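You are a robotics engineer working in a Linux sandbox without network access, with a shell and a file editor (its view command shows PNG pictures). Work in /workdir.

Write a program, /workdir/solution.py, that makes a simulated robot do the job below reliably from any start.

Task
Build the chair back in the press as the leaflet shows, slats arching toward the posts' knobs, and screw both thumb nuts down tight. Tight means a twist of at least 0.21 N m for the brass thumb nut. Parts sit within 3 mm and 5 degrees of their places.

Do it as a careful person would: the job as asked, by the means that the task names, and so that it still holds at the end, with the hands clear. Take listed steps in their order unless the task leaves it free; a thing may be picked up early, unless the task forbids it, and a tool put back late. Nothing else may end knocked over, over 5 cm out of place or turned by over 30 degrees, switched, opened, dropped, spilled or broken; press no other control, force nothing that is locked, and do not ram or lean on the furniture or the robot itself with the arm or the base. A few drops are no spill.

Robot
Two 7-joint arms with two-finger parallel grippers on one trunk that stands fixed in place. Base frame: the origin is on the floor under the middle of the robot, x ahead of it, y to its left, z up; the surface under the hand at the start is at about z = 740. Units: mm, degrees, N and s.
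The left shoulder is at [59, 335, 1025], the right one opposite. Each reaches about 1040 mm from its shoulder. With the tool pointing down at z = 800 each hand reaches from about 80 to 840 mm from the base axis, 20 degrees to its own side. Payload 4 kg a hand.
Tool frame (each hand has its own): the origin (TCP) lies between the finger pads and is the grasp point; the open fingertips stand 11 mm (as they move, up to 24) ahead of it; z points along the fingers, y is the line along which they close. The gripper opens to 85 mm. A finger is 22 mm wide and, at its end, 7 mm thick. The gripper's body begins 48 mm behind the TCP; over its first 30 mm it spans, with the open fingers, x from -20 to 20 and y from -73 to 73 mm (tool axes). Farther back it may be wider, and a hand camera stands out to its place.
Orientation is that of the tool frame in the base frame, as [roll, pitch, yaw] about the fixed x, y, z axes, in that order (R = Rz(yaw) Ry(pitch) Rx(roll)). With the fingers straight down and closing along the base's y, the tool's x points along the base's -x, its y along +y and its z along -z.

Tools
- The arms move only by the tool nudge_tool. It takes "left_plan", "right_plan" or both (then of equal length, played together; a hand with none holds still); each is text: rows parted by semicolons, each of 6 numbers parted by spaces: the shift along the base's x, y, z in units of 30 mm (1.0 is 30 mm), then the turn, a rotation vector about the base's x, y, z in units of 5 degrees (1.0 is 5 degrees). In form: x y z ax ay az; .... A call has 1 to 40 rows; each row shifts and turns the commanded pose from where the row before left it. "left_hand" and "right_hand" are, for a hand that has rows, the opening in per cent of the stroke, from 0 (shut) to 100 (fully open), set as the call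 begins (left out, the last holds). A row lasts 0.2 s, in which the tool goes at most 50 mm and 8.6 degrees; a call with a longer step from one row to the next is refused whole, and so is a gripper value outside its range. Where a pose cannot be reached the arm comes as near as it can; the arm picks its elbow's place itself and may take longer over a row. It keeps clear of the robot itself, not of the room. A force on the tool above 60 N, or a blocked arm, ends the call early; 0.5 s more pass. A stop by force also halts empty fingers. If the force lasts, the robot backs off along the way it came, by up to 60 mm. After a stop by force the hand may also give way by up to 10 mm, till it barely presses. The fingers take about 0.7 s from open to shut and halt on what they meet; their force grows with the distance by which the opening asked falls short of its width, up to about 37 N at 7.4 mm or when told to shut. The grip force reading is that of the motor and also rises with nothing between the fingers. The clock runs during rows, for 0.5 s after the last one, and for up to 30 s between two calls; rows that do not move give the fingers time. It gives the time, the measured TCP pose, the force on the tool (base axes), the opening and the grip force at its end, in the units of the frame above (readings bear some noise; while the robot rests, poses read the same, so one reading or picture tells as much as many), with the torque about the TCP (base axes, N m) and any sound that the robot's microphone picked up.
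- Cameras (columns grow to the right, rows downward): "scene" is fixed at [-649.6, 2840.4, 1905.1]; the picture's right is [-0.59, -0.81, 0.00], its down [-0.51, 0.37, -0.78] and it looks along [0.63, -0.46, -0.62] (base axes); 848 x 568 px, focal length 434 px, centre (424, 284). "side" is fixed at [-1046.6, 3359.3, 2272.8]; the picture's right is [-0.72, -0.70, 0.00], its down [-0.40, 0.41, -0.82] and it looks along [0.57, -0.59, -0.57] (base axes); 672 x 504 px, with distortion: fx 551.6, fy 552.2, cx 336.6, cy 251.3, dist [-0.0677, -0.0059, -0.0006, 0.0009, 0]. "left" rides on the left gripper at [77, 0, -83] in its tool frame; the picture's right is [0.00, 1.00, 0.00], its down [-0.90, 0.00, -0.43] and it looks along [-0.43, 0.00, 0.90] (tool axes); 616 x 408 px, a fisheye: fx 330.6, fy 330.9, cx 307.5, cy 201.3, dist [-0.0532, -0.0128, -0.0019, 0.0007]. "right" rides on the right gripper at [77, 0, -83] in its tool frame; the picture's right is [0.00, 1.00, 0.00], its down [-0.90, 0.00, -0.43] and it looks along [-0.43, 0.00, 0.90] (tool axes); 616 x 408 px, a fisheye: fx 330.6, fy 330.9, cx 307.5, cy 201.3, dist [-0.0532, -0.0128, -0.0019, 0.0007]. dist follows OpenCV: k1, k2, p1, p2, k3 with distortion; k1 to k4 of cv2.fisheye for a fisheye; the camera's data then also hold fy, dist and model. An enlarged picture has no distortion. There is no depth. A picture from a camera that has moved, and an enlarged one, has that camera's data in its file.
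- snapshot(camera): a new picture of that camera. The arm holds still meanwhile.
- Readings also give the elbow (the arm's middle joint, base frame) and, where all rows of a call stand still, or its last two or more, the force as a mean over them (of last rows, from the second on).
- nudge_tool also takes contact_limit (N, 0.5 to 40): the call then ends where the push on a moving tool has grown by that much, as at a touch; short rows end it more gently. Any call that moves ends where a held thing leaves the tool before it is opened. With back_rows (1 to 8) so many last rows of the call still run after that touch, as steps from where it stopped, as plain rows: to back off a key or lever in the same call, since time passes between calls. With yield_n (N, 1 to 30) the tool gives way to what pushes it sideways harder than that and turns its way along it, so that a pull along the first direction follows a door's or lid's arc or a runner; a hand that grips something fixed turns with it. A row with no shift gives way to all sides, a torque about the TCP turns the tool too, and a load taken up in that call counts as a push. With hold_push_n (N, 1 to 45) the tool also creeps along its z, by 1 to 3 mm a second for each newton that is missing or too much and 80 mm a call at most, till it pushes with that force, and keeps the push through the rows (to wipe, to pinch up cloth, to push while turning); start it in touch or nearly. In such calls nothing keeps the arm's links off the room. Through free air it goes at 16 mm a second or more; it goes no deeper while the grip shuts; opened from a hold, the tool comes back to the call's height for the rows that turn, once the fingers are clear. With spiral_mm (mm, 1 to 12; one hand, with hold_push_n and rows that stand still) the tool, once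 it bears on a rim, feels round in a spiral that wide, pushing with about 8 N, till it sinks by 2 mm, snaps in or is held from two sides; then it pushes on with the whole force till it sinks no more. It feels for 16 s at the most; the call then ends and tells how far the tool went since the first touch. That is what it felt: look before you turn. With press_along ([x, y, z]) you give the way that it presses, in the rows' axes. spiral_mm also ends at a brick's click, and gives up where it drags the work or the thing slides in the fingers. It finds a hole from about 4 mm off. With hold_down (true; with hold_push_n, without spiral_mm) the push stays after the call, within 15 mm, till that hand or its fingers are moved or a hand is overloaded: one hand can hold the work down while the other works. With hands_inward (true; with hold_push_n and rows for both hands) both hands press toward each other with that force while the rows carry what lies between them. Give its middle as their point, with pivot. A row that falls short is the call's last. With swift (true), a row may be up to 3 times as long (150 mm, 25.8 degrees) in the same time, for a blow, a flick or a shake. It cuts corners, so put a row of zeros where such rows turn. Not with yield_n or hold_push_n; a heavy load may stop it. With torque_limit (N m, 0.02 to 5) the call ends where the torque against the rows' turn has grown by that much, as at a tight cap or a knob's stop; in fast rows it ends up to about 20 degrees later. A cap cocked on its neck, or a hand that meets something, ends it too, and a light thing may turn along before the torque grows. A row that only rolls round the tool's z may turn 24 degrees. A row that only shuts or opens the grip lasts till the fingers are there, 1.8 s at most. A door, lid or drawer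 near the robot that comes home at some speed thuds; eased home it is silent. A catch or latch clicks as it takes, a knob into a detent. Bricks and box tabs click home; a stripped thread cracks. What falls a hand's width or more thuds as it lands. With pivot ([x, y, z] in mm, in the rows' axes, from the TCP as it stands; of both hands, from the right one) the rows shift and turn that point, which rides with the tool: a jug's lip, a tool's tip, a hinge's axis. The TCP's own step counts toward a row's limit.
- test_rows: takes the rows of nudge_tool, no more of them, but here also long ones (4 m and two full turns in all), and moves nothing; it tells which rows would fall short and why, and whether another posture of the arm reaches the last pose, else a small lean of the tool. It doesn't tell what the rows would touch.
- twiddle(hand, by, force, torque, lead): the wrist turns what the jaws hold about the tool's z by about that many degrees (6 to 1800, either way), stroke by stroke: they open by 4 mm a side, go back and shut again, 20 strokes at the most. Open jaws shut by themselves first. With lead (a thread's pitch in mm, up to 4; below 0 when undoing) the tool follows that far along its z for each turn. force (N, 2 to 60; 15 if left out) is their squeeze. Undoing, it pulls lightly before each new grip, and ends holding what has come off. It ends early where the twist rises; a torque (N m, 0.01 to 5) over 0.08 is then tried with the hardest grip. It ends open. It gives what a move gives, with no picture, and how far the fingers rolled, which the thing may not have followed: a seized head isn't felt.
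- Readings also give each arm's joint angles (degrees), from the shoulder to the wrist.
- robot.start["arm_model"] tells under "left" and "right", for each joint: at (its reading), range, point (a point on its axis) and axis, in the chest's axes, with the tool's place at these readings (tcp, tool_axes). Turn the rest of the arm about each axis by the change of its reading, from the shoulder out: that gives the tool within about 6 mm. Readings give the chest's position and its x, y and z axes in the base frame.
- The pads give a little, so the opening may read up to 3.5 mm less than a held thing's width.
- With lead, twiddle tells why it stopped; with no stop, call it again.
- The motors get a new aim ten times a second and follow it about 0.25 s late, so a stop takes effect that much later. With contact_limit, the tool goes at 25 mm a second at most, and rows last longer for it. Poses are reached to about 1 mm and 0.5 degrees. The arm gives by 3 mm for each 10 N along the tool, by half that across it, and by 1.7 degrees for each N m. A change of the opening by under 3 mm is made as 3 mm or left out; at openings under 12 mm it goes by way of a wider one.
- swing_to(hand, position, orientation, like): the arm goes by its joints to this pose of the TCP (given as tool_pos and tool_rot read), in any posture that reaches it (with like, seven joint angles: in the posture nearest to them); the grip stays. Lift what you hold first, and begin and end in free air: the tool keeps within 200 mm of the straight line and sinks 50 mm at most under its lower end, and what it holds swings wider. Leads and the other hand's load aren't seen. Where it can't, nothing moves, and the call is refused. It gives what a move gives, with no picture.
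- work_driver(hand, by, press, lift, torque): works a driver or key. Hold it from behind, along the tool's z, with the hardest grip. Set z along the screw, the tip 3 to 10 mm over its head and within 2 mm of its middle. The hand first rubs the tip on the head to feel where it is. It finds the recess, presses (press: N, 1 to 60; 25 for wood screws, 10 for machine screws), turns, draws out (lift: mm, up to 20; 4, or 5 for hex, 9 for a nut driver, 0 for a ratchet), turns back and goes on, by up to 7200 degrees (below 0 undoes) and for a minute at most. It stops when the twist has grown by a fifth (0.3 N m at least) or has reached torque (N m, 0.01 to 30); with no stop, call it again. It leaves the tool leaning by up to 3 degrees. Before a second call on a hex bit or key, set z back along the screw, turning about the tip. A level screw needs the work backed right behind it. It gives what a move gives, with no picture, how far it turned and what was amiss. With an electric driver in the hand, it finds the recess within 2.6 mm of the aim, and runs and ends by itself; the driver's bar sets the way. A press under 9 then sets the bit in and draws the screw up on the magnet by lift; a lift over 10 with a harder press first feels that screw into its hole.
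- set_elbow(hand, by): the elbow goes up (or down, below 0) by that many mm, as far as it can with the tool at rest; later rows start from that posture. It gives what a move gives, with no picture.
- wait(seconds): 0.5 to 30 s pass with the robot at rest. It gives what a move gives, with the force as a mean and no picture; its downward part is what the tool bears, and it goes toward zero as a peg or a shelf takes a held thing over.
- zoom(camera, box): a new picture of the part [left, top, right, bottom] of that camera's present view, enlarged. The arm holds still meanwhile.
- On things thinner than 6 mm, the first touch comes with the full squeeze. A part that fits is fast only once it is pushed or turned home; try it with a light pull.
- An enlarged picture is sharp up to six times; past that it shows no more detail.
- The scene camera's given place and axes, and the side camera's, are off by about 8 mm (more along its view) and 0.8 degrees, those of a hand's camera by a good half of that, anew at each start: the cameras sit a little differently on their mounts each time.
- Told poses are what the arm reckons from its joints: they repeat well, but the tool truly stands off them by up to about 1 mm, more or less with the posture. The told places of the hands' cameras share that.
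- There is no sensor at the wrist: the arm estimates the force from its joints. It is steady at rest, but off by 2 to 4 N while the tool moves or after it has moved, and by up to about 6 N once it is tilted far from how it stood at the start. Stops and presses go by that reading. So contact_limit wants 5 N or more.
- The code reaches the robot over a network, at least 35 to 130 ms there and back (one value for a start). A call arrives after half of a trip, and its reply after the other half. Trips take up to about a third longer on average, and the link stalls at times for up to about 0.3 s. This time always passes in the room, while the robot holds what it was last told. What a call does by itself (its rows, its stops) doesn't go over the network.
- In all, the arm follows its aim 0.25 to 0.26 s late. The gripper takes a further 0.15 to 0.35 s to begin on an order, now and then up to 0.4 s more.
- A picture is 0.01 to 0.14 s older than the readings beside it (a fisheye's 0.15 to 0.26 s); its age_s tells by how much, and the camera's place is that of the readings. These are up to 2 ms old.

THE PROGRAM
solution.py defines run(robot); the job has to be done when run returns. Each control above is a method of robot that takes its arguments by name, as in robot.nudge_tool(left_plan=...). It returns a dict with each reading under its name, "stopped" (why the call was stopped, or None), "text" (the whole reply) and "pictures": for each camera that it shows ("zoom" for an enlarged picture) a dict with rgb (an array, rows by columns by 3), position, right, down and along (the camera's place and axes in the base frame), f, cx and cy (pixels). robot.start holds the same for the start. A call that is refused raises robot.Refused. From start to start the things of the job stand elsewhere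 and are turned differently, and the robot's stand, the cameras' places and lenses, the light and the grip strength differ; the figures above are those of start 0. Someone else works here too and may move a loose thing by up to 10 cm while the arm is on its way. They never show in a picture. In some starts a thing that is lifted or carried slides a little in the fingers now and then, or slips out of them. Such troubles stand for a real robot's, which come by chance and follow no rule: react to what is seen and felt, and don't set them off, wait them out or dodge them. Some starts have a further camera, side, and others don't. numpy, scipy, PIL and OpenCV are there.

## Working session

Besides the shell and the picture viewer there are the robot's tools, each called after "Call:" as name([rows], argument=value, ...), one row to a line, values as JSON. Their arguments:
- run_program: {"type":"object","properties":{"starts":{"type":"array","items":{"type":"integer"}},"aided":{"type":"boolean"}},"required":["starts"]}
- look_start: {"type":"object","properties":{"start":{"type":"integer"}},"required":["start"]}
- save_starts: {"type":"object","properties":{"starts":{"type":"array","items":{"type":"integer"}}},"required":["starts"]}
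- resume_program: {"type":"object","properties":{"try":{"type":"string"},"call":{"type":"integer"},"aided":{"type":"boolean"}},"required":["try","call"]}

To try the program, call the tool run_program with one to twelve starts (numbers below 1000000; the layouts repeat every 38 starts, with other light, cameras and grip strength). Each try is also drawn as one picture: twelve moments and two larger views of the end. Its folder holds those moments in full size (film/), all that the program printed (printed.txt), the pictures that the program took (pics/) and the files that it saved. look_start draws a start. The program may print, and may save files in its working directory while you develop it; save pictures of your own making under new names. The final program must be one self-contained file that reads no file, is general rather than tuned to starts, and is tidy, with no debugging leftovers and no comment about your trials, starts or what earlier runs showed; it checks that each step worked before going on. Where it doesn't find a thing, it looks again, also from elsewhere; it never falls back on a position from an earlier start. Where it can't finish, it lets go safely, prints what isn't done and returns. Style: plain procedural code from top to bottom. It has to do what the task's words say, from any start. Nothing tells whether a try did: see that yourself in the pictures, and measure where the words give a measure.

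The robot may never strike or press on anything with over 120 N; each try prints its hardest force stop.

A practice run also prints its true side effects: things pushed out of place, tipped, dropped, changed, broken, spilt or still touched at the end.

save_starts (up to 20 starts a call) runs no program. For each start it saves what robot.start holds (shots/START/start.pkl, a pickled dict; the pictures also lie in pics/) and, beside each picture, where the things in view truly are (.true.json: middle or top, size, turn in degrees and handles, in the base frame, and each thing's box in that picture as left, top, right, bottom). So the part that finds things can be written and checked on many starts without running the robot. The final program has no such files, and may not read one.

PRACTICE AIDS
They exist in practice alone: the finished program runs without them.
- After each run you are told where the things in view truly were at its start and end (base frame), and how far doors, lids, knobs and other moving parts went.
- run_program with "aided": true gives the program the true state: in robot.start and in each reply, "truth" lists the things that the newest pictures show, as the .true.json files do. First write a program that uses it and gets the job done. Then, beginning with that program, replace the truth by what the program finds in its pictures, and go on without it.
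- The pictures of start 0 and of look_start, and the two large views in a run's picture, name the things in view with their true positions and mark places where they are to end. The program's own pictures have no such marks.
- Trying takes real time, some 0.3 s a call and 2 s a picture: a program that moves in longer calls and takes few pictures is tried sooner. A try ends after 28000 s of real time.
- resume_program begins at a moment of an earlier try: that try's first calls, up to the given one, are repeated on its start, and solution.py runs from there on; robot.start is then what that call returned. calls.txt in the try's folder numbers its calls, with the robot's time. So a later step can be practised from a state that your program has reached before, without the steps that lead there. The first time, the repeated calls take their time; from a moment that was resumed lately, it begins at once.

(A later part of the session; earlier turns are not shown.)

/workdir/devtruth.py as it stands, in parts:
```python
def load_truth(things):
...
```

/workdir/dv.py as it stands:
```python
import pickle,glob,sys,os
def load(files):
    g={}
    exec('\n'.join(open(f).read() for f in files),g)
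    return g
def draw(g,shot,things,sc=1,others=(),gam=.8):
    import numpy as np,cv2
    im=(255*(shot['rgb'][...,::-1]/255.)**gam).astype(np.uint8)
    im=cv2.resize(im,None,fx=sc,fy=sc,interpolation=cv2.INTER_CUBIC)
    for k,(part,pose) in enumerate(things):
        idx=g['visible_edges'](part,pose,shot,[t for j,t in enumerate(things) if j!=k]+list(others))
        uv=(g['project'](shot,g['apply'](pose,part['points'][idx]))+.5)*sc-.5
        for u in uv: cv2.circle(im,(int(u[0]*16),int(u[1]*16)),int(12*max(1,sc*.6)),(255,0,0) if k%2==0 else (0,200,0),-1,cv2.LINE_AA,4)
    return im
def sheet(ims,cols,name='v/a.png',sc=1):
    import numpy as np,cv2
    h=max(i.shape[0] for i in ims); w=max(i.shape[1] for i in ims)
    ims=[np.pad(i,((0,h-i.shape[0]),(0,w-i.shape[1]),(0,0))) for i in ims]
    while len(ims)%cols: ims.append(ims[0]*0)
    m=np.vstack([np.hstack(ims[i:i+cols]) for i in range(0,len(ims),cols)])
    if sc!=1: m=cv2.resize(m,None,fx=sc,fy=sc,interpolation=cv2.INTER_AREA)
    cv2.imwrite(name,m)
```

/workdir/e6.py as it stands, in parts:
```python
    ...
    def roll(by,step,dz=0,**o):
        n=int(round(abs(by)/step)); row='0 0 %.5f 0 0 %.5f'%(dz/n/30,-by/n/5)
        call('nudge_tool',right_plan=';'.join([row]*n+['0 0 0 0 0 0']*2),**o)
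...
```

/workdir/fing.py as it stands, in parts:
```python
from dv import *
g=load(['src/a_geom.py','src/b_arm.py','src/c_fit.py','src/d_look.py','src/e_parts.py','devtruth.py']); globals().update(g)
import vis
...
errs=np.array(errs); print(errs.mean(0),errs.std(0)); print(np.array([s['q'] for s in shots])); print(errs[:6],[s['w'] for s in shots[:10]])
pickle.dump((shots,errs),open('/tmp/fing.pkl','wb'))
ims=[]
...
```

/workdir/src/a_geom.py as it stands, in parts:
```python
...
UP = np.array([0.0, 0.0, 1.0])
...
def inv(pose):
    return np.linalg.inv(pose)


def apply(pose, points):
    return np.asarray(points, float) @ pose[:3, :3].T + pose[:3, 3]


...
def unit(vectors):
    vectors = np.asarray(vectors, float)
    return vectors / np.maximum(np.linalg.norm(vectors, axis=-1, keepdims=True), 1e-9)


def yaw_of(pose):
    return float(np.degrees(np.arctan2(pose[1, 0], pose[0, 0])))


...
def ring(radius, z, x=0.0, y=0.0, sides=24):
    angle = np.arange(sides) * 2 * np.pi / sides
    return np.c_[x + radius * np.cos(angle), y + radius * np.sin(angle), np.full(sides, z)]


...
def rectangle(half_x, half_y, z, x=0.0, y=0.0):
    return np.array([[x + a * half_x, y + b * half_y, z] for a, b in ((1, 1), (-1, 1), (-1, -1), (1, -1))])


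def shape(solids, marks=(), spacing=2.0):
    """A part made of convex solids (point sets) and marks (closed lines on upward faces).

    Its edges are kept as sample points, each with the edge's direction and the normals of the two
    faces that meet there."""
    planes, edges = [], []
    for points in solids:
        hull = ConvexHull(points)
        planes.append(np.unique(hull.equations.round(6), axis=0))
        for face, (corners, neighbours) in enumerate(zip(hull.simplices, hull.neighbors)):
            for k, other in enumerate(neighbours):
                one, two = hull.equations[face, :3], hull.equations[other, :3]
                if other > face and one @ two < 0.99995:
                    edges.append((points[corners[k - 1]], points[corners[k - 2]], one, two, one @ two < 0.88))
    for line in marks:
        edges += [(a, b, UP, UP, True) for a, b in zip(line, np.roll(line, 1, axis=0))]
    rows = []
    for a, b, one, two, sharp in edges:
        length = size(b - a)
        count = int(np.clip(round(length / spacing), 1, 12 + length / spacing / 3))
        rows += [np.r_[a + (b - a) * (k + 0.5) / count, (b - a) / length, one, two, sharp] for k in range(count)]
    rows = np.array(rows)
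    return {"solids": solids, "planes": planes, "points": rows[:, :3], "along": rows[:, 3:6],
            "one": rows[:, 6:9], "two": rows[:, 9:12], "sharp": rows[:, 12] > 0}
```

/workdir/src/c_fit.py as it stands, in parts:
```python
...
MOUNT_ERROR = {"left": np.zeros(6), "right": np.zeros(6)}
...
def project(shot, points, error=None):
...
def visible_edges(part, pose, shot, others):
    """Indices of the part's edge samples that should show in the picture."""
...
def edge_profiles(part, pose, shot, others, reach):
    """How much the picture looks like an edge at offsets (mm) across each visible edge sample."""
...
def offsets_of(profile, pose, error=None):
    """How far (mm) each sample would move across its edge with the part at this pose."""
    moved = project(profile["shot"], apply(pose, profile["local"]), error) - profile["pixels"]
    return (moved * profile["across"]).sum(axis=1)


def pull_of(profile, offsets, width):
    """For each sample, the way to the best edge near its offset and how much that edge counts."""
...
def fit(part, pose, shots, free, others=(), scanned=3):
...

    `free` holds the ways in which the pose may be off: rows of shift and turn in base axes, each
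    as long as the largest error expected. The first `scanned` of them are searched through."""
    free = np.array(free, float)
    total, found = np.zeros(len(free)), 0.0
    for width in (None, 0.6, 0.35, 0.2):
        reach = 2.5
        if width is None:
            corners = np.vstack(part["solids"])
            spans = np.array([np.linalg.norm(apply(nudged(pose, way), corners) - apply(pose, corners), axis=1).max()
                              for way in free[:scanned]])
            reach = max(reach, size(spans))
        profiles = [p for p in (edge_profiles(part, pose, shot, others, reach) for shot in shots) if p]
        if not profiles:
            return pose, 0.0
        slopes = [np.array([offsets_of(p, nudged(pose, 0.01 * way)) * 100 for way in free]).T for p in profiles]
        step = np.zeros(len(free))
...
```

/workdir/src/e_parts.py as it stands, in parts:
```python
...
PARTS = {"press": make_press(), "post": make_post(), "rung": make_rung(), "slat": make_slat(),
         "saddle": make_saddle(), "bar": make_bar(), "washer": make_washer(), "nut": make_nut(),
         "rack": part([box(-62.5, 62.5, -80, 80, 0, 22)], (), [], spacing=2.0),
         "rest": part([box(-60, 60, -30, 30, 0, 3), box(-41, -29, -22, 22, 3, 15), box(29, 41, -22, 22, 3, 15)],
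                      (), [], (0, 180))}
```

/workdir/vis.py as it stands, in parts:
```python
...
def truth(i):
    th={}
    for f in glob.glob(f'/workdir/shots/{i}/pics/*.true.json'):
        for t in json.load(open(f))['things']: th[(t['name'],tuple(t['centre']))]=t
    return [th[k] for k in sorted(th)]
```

View /workdir/v/a.png

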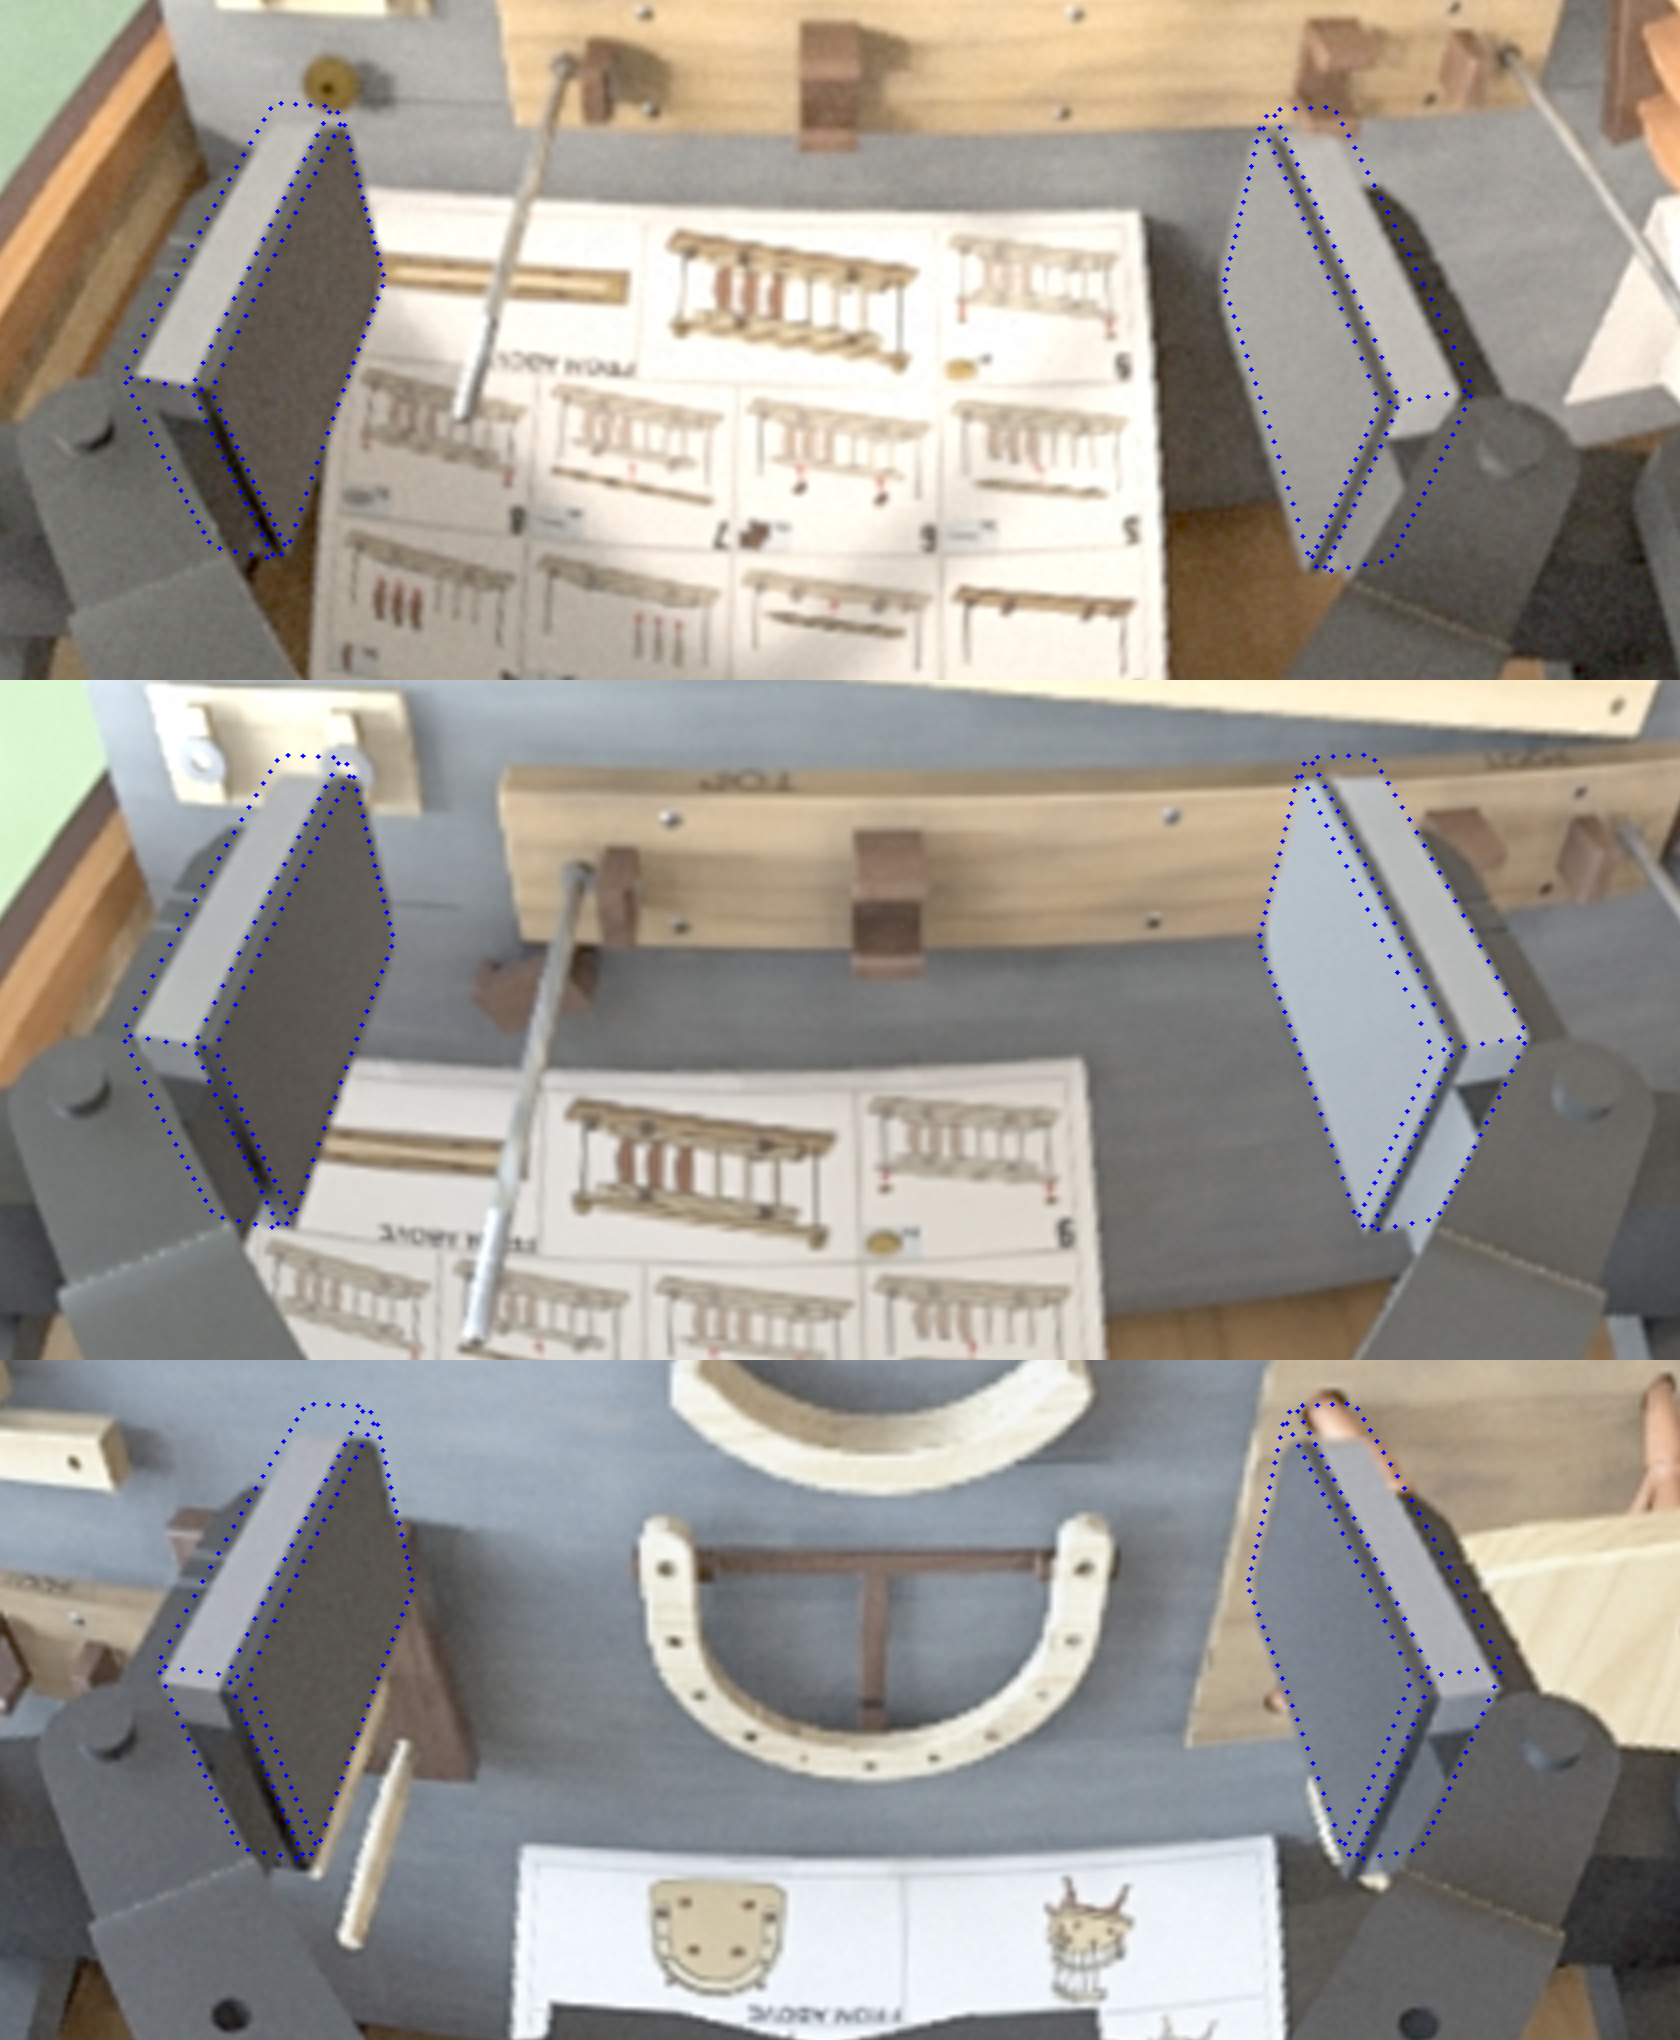

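```bash
cd /workdir && python3 - <<'E'
s=open('src/a_geom.py').read()
s=s.replace('''    """A part made of convex solids (point sets) and marks (closed lines on upward faces).
''','''    """A part made of convex solids (point sets) and marks (closed lines, seen where they run counterclockwise).
''')
s=s.replace('''        edges += [(a, b, UP, UP, True) for a, b in zip(line, np.roll(line, 1, axis=0))]''','''        normal = unit(np.cross(line[1] - line[0], line[2] - line[1]))
        edges += [(a, b, normal, normal, True) for a, b in zip(line, np.roll(line, 1, axis=0))]''')
open('src/a_geom.py','w').write(s)
s=open('src/c_fit.py').read()
s=s.replace('corners = np.vstack(part["solids"])','corners = part["points"]')
open('src/c_fit.py','w').write(s)
E
cat > fing2.py <<'E'
from dv import *
g=load(['src/a_geom.py','src/b_arm.py','src/c_fit.py','src/d_look.py','src/e_parts.py','devtruth.py']); globals().update(g)
from scipy.spatial import cKDTree
np.set_printoptions(precision=2,suppress=True,linewidth=170)
shots,errs=pickle.load(open('/tmp/fing.pkl','rb'))
def lines(d):
    L=[]
    for s in (1,-1):
        L.append(np.array([[x,s*d['y0'],z] for x,z in ((-d['x0'],d['z0b']),(d['x0'],d['z0b']),(d['x0'],d['z0a']),(-d['x0'],d['z0a']))])[::s])
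        L.append(np.array([[d['x1'],s*y,z] for y,z in ((d['y1'],d['z1b']),(d['y2'],d['z1b']),(d['y2'],d['z1a']),(d['y1'],d['z1a']))])[::s])
    return L
def build(d): return shape([],lines(d),1.5)
d=dict(y0=42.5,x0=10.5,z0a=9.4,z0b=-27,y1=43.7,x1=11,z1a=9.6,z1b=-27.3,y2=49.5)
names=list(d); nd=len(names)
errs[:,2]*=1
E=errs.copy()
for w in (1.2,.8,.6,.4,.3,.3):
    P=build(d); dP=[]
    for n in names:
        Q=build(dict(d,**{n:d[n]+.02})); dist,j=cKDTree(np.c_[Q['points'],Q['along']*3]).query(np.c_[P['points'],P['along']*3]); v=Q['points'][j]-P['points']; v-=(v*P['along']).sum(1)[:,None]*P['along']; dP.append(v/.02)
    HH=np.eye(nd)*.1; bb=np.zeros(nd); back=[]; qs=[]
    for k,s in enumerate(shots):
        h=s['hand']; MOUNT_ERROR[h]=E[k]; H=np.zeros((nd+6,nd+6)); b=np.zeros(nd+6)
        sig=np.array([3,3,4.5,.45,.45,.45]); H[nd:,nd:]+=np.diag(1/sig**2); b[nd:]-=E[k]/sig**2
        for name,(part,T,wd,wt0) in [('f',(P,s['tool'],w,1))]+[(n,(PARTS[n.split()[0]],T,3*w,.03)) for n,T in s['T'].items() if n.split()[0] in('post','bar','saddle')]:
            p=edge_profiles(part,T,s,(),3*wd)
            if p is None: continue
            J=np.zeros((len(p['local']),nd+6))
            if name=='f':
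                idx=visible_edges(P,T,s,())
                for a in range(nd): J[:,a]=offsets_of(dict(p,local=p['local']+dP[a][idx]*.01),T)*100
            for a in range(6): J[:,nd+a]=offsets_of(p,T,E[k]+np.eye(6)[a]*.01)*100
            way,wt=pull_of(p,np.zeros(len(J)),wd); H+=wt0*J.T@(J*wt[:,None]); b+=wt0*J.T@(way*wt)
            if name=='f': qs.append(wt.mean())
        A=np.linalg.inv(H[nd:,nd:]); HH+=H[:nd,:nd]-H[:nd,nd:]@A@H[nd:,:nd]; bb+=b[:nd]-H[:nd,nd:]@A@b[nd:]; back.append((A,b[nd:],H[nd:,:nd]))
    x=np.linalg.solve(HH,bb)*1.3
    for a,n in enumerate(names): d[n]+=x[a]
    for k,(A,b,C) in enumerate(back): E[k]+=A@(b-C@x)
    print(w,{k:round(float(v),2) for k,v in d.items()},np.mean(qs).round(2),E.mean(0),E.std(0))
print(E[:2]); P=build(d)
ims=[]
for k in (26,42,11):
    s=shots[k]; MOUNT_ERROR[s['hand']]=E[k]; im=draw(g,s,[(P,s['tool'])],4,gam=.6); ims.append(im[240*4:400*4,120*4:500*4])
sheet(ims,1,sc=.8)
E
time python3 fing2.py
```

```text
1.2 {'y0': 42.99, 'x0': 11.25, 'z0a': 11.0, 'z0b': -28.18, 'y1': 43.85, 'x1': 11.44, 'z1a': 7.78, 'z1b': -27.35, 'y2': 49.17} 0.85 [ 0.24  0.16 -1.26 -0.1   0.06 -0.01] [2.53 2.77 4.61 0.15 0.15 0.16]
0.8 {'y0': 43.14, 'x0': 11.21, 'z0a': 11.11, 'z0b': -28.19, 'y1': 44.49, 'x1': 10.89, 'z1a': 8.14, 'z1b': -26.58, 'y2': 49.86} 0.86 [ 0.24 -0.12 -1.48 -0.15  0.07 -0.01] [2.51 2.79 4.62 0.2  0.2  0.21]
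0.6 {'y0': 42.99, 'x0': 11.09, 'z0a': 10.85, 'z0b': -28.38, 'y1': 44.26, 'x1': 11.07, 'z1a': 7.55, 'z1b': -26.85, 'y2': 49.59} 0.85 [ 0.23  0.05 -1.37 -0.14  0.06 -0.01] [2.5  2.76 4.62 0.22 0.23 0.23]
0.4 {'y0': 42.8, 'x0': 10.91, 'z0a': 10.49, 'z0b': -28.62, 'y1': 43.93, 'x1': 11.33, 'z1a': 6.95, 'z1b': -27.22, 'y2': 49.22} 0.8 [ 0.22  0.27 -1.24 -0.12  0.06 -0.01] [2.49 2.74 4.61 0.23 0.24 0.24]
0.3 {'y0': 42.71, 'x0': 10.86, 'z0a': 10.32, 'z0b': -28.74, 'y1': 43.78, 'x1': 11.43, 'z1a': 6.64, 'z1b': -27.42, 'y2': 49.04} 0.78 [ 0.21  0.42 -1.19 -0.11  0.05 -0.01] [2.48 2.73 4.61 0.23 0.25 0.25]
0.3 {'y0': 42.7, 'x0': 10.86, 'z0a': 10.31, 'z0b': -28.74, 'y1': 43.74, 'x1': 11.45, 'z1a': 6.59, 'z1b': -27.44, 'y2': 49.01} 0.79 [ 0.21  0.43 -1.17 -0.11  0.05 -0.02] [2.48 2.72 4.61 0.24 0.25 0.25]
[[ 2.95  4.59 -1.46  0.09 -0.13  0.05]
 [ 3.26 -2.16 -0.08  0.19  0.15  0.13]]
real	0m6.706s
user	0m6.441s
sys	0m0.481s
```

View /workdir/v/a.png

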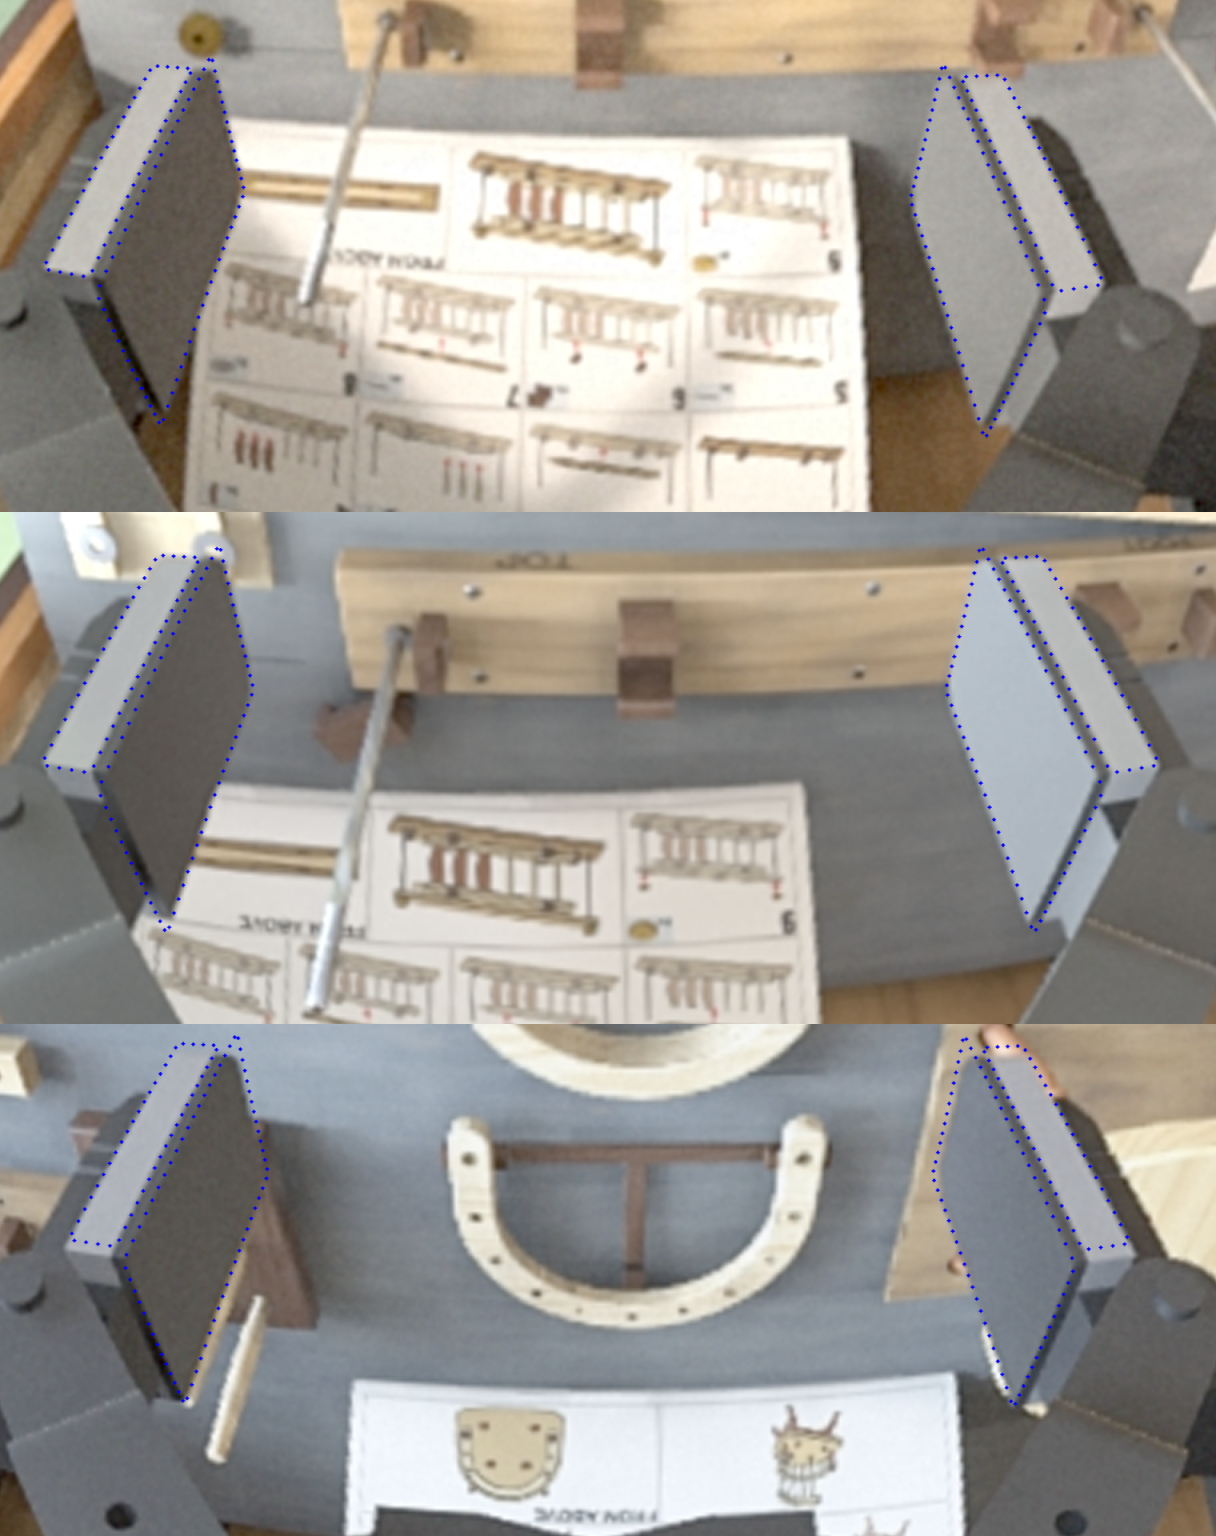

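```bash
cd /workdir && cat > col.py <<'E'
from dv import *
g=load(['src/a_geom.py','src/b_arm.py','src/c_fit.py','src/d_look.py','src/e_parts.py','devtruth.py']); globals().update(g)
np.set_printoptions(precision=2,suppress=True,linewidth=170)
shots,errs=pickle.load(open('/tmp/fing.pkl','rb'))
out={}
def samp(s,P):
    uv=project(s,P); ok=(uv[:,0]>30)&(uv[:,0]<586)&(uv[:,1]>2)&(uv[:,1]<240)
    uv=np.round(uv[ok]).astype(int); return s['tone'][uv[:,1],uv[:,0]],ok.mean()
for k,s in enumerate(shots):
    MOUNT_ERROR[s['hand']]=errs[k]
    X,Y=np.meshgrid(np.arange(330,800,5),np.arange(-470,450,5)); t,_=samp(s,np.c_[X.ravel(),Y.ravel(),np.full(X.size,740)]); tab=np.median(t,0)
    out.setdefault('table',[]).append([tab[1],tab[0]-tab[1],tab[1]-tab[2]])
    for n,T in s['T'].items():
        kd=n.split()[0]
        P={'post':rectangle(100,3,14),'bar':rectangle(150,5,10),'saddle':rectangle(6,14,12),'nut':ring(10,7.5),'rest':rectangle(15,18,3),'rack':rectangle(50,70,22)}.get(kd)
        if P is None: continue
        t,f=samp(s,apply(T,P))
        if f<1: continue
        c=np.median(t,0)-tab; out.setdefault(kd,[]).append([c[1],c[0]-c[1],c[1]-c[2]])
for kd,v in out.items():
    v=np.array(v); print(kd,len(v)); print(np.percentile(v,[0,5,50,95,100],axis=0).T)
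import matplotlib; matplotlib.use('Agg'); import matplotlib.pyplot as plt
f,ax=plt.subplots(1,2,figsize=(14,6))
for kd,v in out.items():
    if kd=='table': continue
    v=np.array(v); ax[0].plot(v[:,1],v[:,2],'.',label=kd); ax[1].plot(v[:,1]+v[:,2],v[:,0],'.')
ax[0].legend(); ax[0].grid(); ax[1].grid(); f.savefig('v/a.png',dpi=80)
E
python3 col.py
```

```text
table 80
[[ 4.4   4.73  5.    5.28  5.37]
 [-0.1  -0.05  0.03  0.1   0.25]
 [-0.09 -0.02  0.09  0.22  0.46]]
post 153
[[ 0.2   0.31  0.55  0.7   0.77]
 [-0.1  -0.07 -0.01  0.07  0.09]
 [-0.32 -0.12  0.05  0.15  0.18]]
nut 104
[[-0.52 -0.28  0.4   0.76  0.89]
 [-0.11 -0.09  0.03  0.18  0.22]
 [-0.18 -0.12  0.36  0.56  0.58]]
bar 46
[[ 0.35  0.39  0.52  0.63  0.68]
 [-0.04 -0.03  0.02  0.11  0.12]
 [-0.08  0.04  0.14  0.2   0.22]]
saddle 113
[[-0.32 -0.26  0.    0.45  0.71]
 [-0.09 -0.02  0.13  0.24  0.27]
 [-0.32 -0.13  0.03  0.14  0.23]]
rack 25
[[-0.57 -0.56 -0.43 -0.27 -0.22]
 [ 0.13  0.15  0.21  0.28  0.31]
 [ 0.07  0.08  0.12  0.17  0.17]]
rest 26
[[ 0.08  0.16  0.48  0.61  0.61]
 [-0.05 -0.04  0.02  0.08  0.08]
 [-0.09 -0.03  0.08  0.15  0.18]]Traceback (most recent call last):
  File "/workdir/col.py", line 22, in <module>
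    import matplotlib; matplotlib.use('Agg'); import matplotlib.pyplot as plt
    ^^^^^^^^^^^^^^^^^
ModuleNotFoundError: No module named 'matplotlib'
```

```bash
cd /workdir && cat > col2.py <<'E'
from dv import *
g=load(['src/a_geom.py','src/b_arm.py','src/c_fit.py','src/d_look.py','src/e_parts.py','devtruth.py']); globals().update(g)
shots,errs=pickle.load(open('/tmp/fing.pkl','rb'))
ims=[]
for i in map(int,sys.argv[1:]):
    s=shots[2*i]; MOUNT_ERROR[s['hand']]=errs[2*i]
    X,Y=np.meshgrid(np.arange(880,250,-2.5),np.arange(520,-600,-2.5),indexing='ij')
    uv=project(s,np.stack([X,Y,X*0+750],-1)).astype(np.float32)
    t=cv2.remap(s['tone'],uv[...,0],uv[...,1],cv2.INTER_LINEAR)
    rgb=cv2.remap(s['rgb'],uv[...,0],uv[...,1],cv2.INTER_LINEAR)[...,::-1]
    G=lambda a:np.repeat(np.clip(a,0,255).astype(np.uint8)[...,None],3,2)
    ims+=[rgb,G(100+400*(t[...,0]-t[...,2])),G(100+700*(t[...,0]-t[...,1])),G(60+200*(1.6*t[...,0]-1.0*t[...,2]-0.6*4.9))]
sheet(ims,4)
E
python3 col2.py 0 13 21 7 17 30
```

```text
(no output)
```

View /workdir/v/a.png

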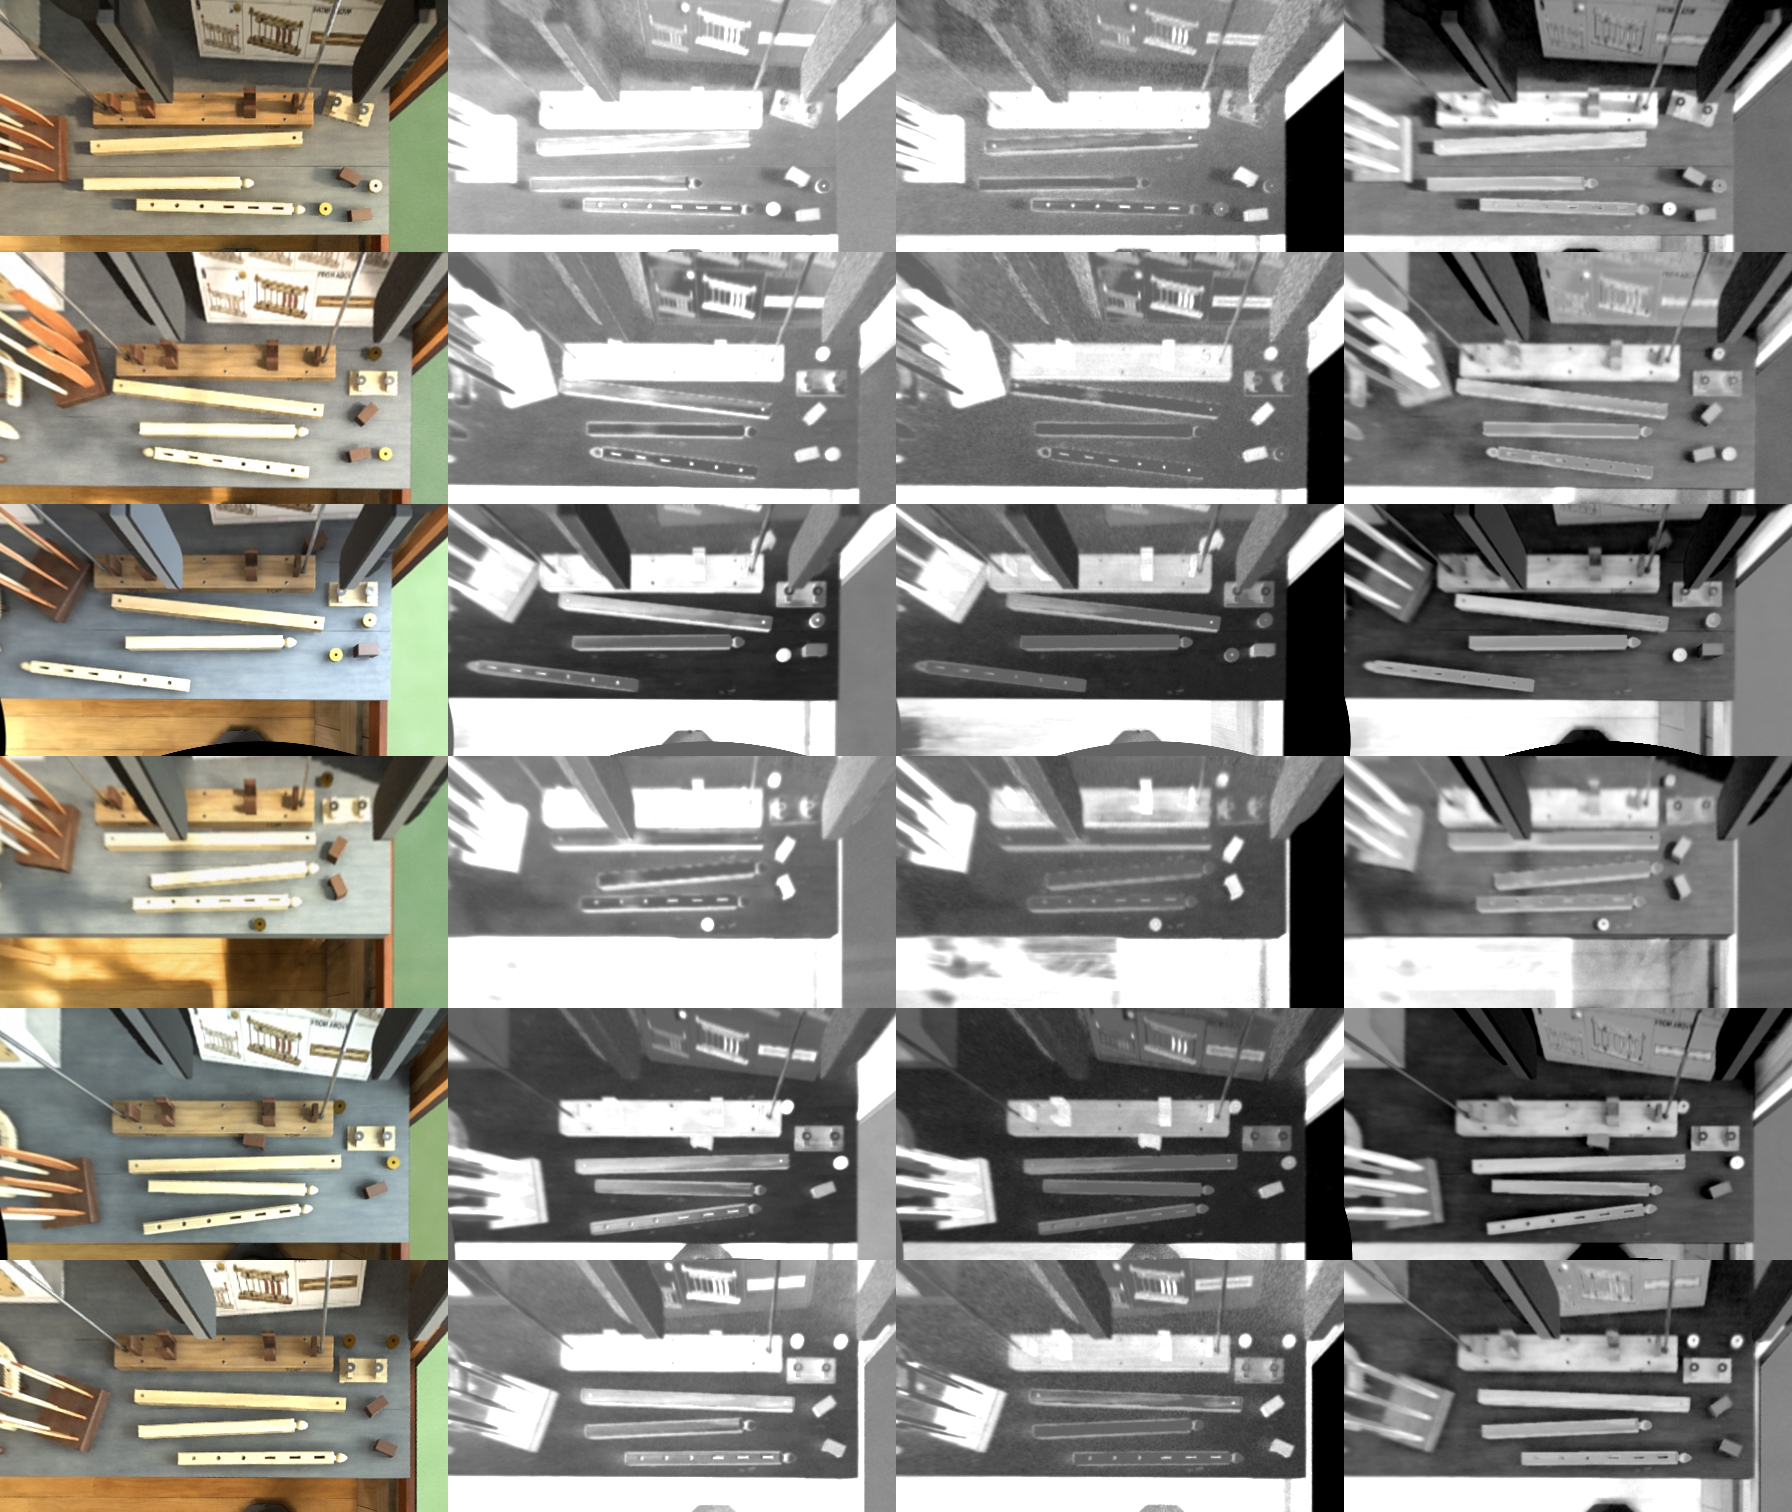

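```bash
cd /workdir && cat > tmp1.py <<'E'
import vis,numpy as np
from dv import *
g=load(['src/a_geom.py','devtruth.py']); globals().update(g)
np.set_printoptions(precision=1,suppress=True,linewidth=170)
R=[];W=[]
for i in range(38):
    T=load_truth(vis.truth(i))
    if 'rack' in T:
        r=sorted([tuple((inv(T['rack'])@T[n])[:3,3]) for n in T if n.startswith('rung')],key=lambda a:a[1])+sorted([tuple((inv(T['rack'])@T[n])[:3,3]) for n in T if n.startswith('slat')],key=lambda a:a[1])
        if len(r)==6: R.append(r)
        else: print(i,len(r))
    if 'rest' in T: W.append(sorted([tuple((inv(T['rest'])@T[n])[:3,3]) for n in T if n.startswith('washer')]))
    print(i,[ (n[:6],int(yaw_of(T[n]))) for n in T if n[:3] in('pos','bar')],len(T))
print(np.mean(R,0),np.std(R,0)); print(np.mean(W,0),np.std(W,0))
print(vis.truth(0))
E
python3 tmp1.py | cut -c1-1500
```

```text
0 [('post l', -92), ('post u', -89), ('bar 0', -88)] 17
1 [('post l', -89), ('post u', -91), ('bar 0', -91)] 17
2 [('post l', 95), ('post u', -89), ('bar 0', -91)] 17
3 [('post l', -96), ('post u', -91), ('bar 0', -89)] 17
4 [('post l', -88), ('post u', -91), ('bar 0', -88)] 17
5 [('post l', -91), ('post u', -89), ('bar 0', -89)] 17
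6 [('post l', -85), ('post u', -94), ('bar 0', -92)] 17
7 [('post l', -89), ('post u', -85), ('bar 0', -89)] 17
8 [('post l', -88), ('post u', -89), ('bar 0', -86)] 17
9 [('post l', -91), ('post u', -80), ('bar 0', -89)] 17
10 [('post l', 91), ('post u', -89), ('bar 0', -96)] 17
11 [('post l', -89), ('post u', -89), ('bar 0', -89)] 17
12 [('post l', 97), ('post u', -91), ('bar 0', -95)] 17
13 [('post l', 83), ('post u', -89), ('bar 0', 84)] 17
14 [('post l', -84), ('post u', -91), ('bar 0', -95)] 17
15 [('post l', 89), ('post u', -96), ('bar 0', -89)] 17
16 [('post l', -95), ('post u', -91), ('bar 0', -89)] 17
17 [('post l', -83), ('post u', -91), ('bar 0', -89)] 17
18 [('post l', -88), ('post u', -92), ('bar 0', -97)] 17
19 [('post l', -85), ('post u', -89), ('bar 0', -89)] 17
20 [('post l', -89), ('post u', -94), ('bar 0', -89)] 17
21 [('post l', 83), ('post u', -89), ('bar 0', -96)] 17
22 [('post l', -89), ('post u', -89), ('bar 0', -92)] 17
23 [('post l', -89), ('post u', -98), ('bar 0', -92)] 17
24 [('post l', -87), ('post u', -89), ('bar 0', -92)] 17
25 [('post l', -91), ('post u', -79), ('bar 0', -91)] 17
26 [('post l', -88), ('post u', -89), ('bar 0', -91)] 17
27 [('post l', -98), ('post u', -92), ('bar 0', -91)] 17
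28 [('post l', -85), ('post u', -91), ('bar 0', -89)] 17
29 [('post l', -86), ('post u', -87), ('bar 0', -89)] 17
30 [('post l', -89), ('post u', -87), ('bar 0', -92)] 17
31 [('post l', -92), ('post u', -88), ('bar 0', -87)] 17
32 [('post l', -92), ('post u', -89), ('bar 0', -92)] 17
33 [('post l', -95), ('post u', -92), ('bar 0', -92)] 17
34 [('post l', -94), ('post u', -89), ('bar 0', -94)] 17
35 [('post l', 100), ('post u', -89), ('bar 0', -92)] 17
36 [('post l', -95), ('post u', -91), ('bar 0', -91)] 17
37 [('post l', -89), ('post u', -89), ('bar 0', -96)] 17
[[-33.  -55.   78. ]
 [-33.    0.1  78. ]
 [-33.   55.   78. ]
 [ 32.7 -55.1  78. ]
 [ 32.7   0.   78. ]
 [ 32.7  55.1  78. ]] [[0.4 0.5 0. ]
 [0.3 0.5 0. ]
 [0.4 0.5 0. ]
 [0.3 0.2 0. ]
 [0.2 0.2 0. ]
 [0.3 0.3 0. ]]
[[-34.9  -0.   16.5]
 [ 34.9   0.   16.5]] [[0.2 0.2 0. ]
 [0.2 0.2 0. ]]
[{'name': 'arched cherry slat', 'centre': [451.0, 382.0, 818.0], 'size': [38.0, 6.0, 138.0], 'yaw': -90.0, 'tilt': 0, 'foot_top_z': [749.0, 887.0], 'box': [421, 135, 473, 168]}, {'name': 'arched cherry slat', 'centre': [506.0, 382.0, 818.0], 'size': [38.0, 6.0, 138.0], 'yaw': -90.0, 'tilt': 0, 'foot_top_z': [749.0, 887.0], 'box': [417, 169, 466, 208]}, {'name': 'arched cherry slat', 'centre': [561.0, 382.0, 818.0], 'size': [38.0, 6.0, 138.0], 'yaw': -90.0, 'tilt': 0, 'foot_top_z': [749.0, 887.0], 'box': [413, 201, 458, 246]}, {'name': 'ash chair post', 'centre': [361.0, -34.0, 754.0], 'size': [414.0, 28.0, 28.0], 'yaw': -92.0, 'tilt': 0, 'foot_top_z': [740.0, 768.0], 'box': [62, 61, 288, 115]}, {'name': 'ash chair post', 'centre': [419.0, 93.0, 754.0], 'size': [414.0, 28.0, 28.0], 'yaw': -89.0, 'tilt': 180, 'foot_top_z': [740.0, 768.0], 'box': [117, 103, 379, 135]}, {'name': 'brass thumb nut', 'centre': [357.0, -292.0, 747.0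], 'size': [32.0, 32.0, 15.0], 'yaw': -87.0, 'tilt': 0, 'foot_top_z': [740.0, 755.0], 'box': [43, 95, 59, 116]}, {'name': 'brass thumb nut', 'centre': [414.0, -417.0, 747.0], 'size': [32.0, 32.0, 15.0], 'yaw': -67.0, 'tilt': 0, 'foot_top_z': [740.0, 755.0], 'box': [17, 131, 29, 149]}, {'name': 'press bar', 'centre': [521.0, 27.0, 750.0], 'size': [520.0, 30.0, 20.0], 'yaw': -88.0, 'tilt': 0, 'foot_top_z': [740.0, 760.0], 'box': [79, 161, 364, 197]}, {'name': 'short oak rung', 'centre': [450.0, 454.0, 818.0], 'size': [13.0, 13.0, 138.0], 'yaw': -90.0, 'tilt'
```

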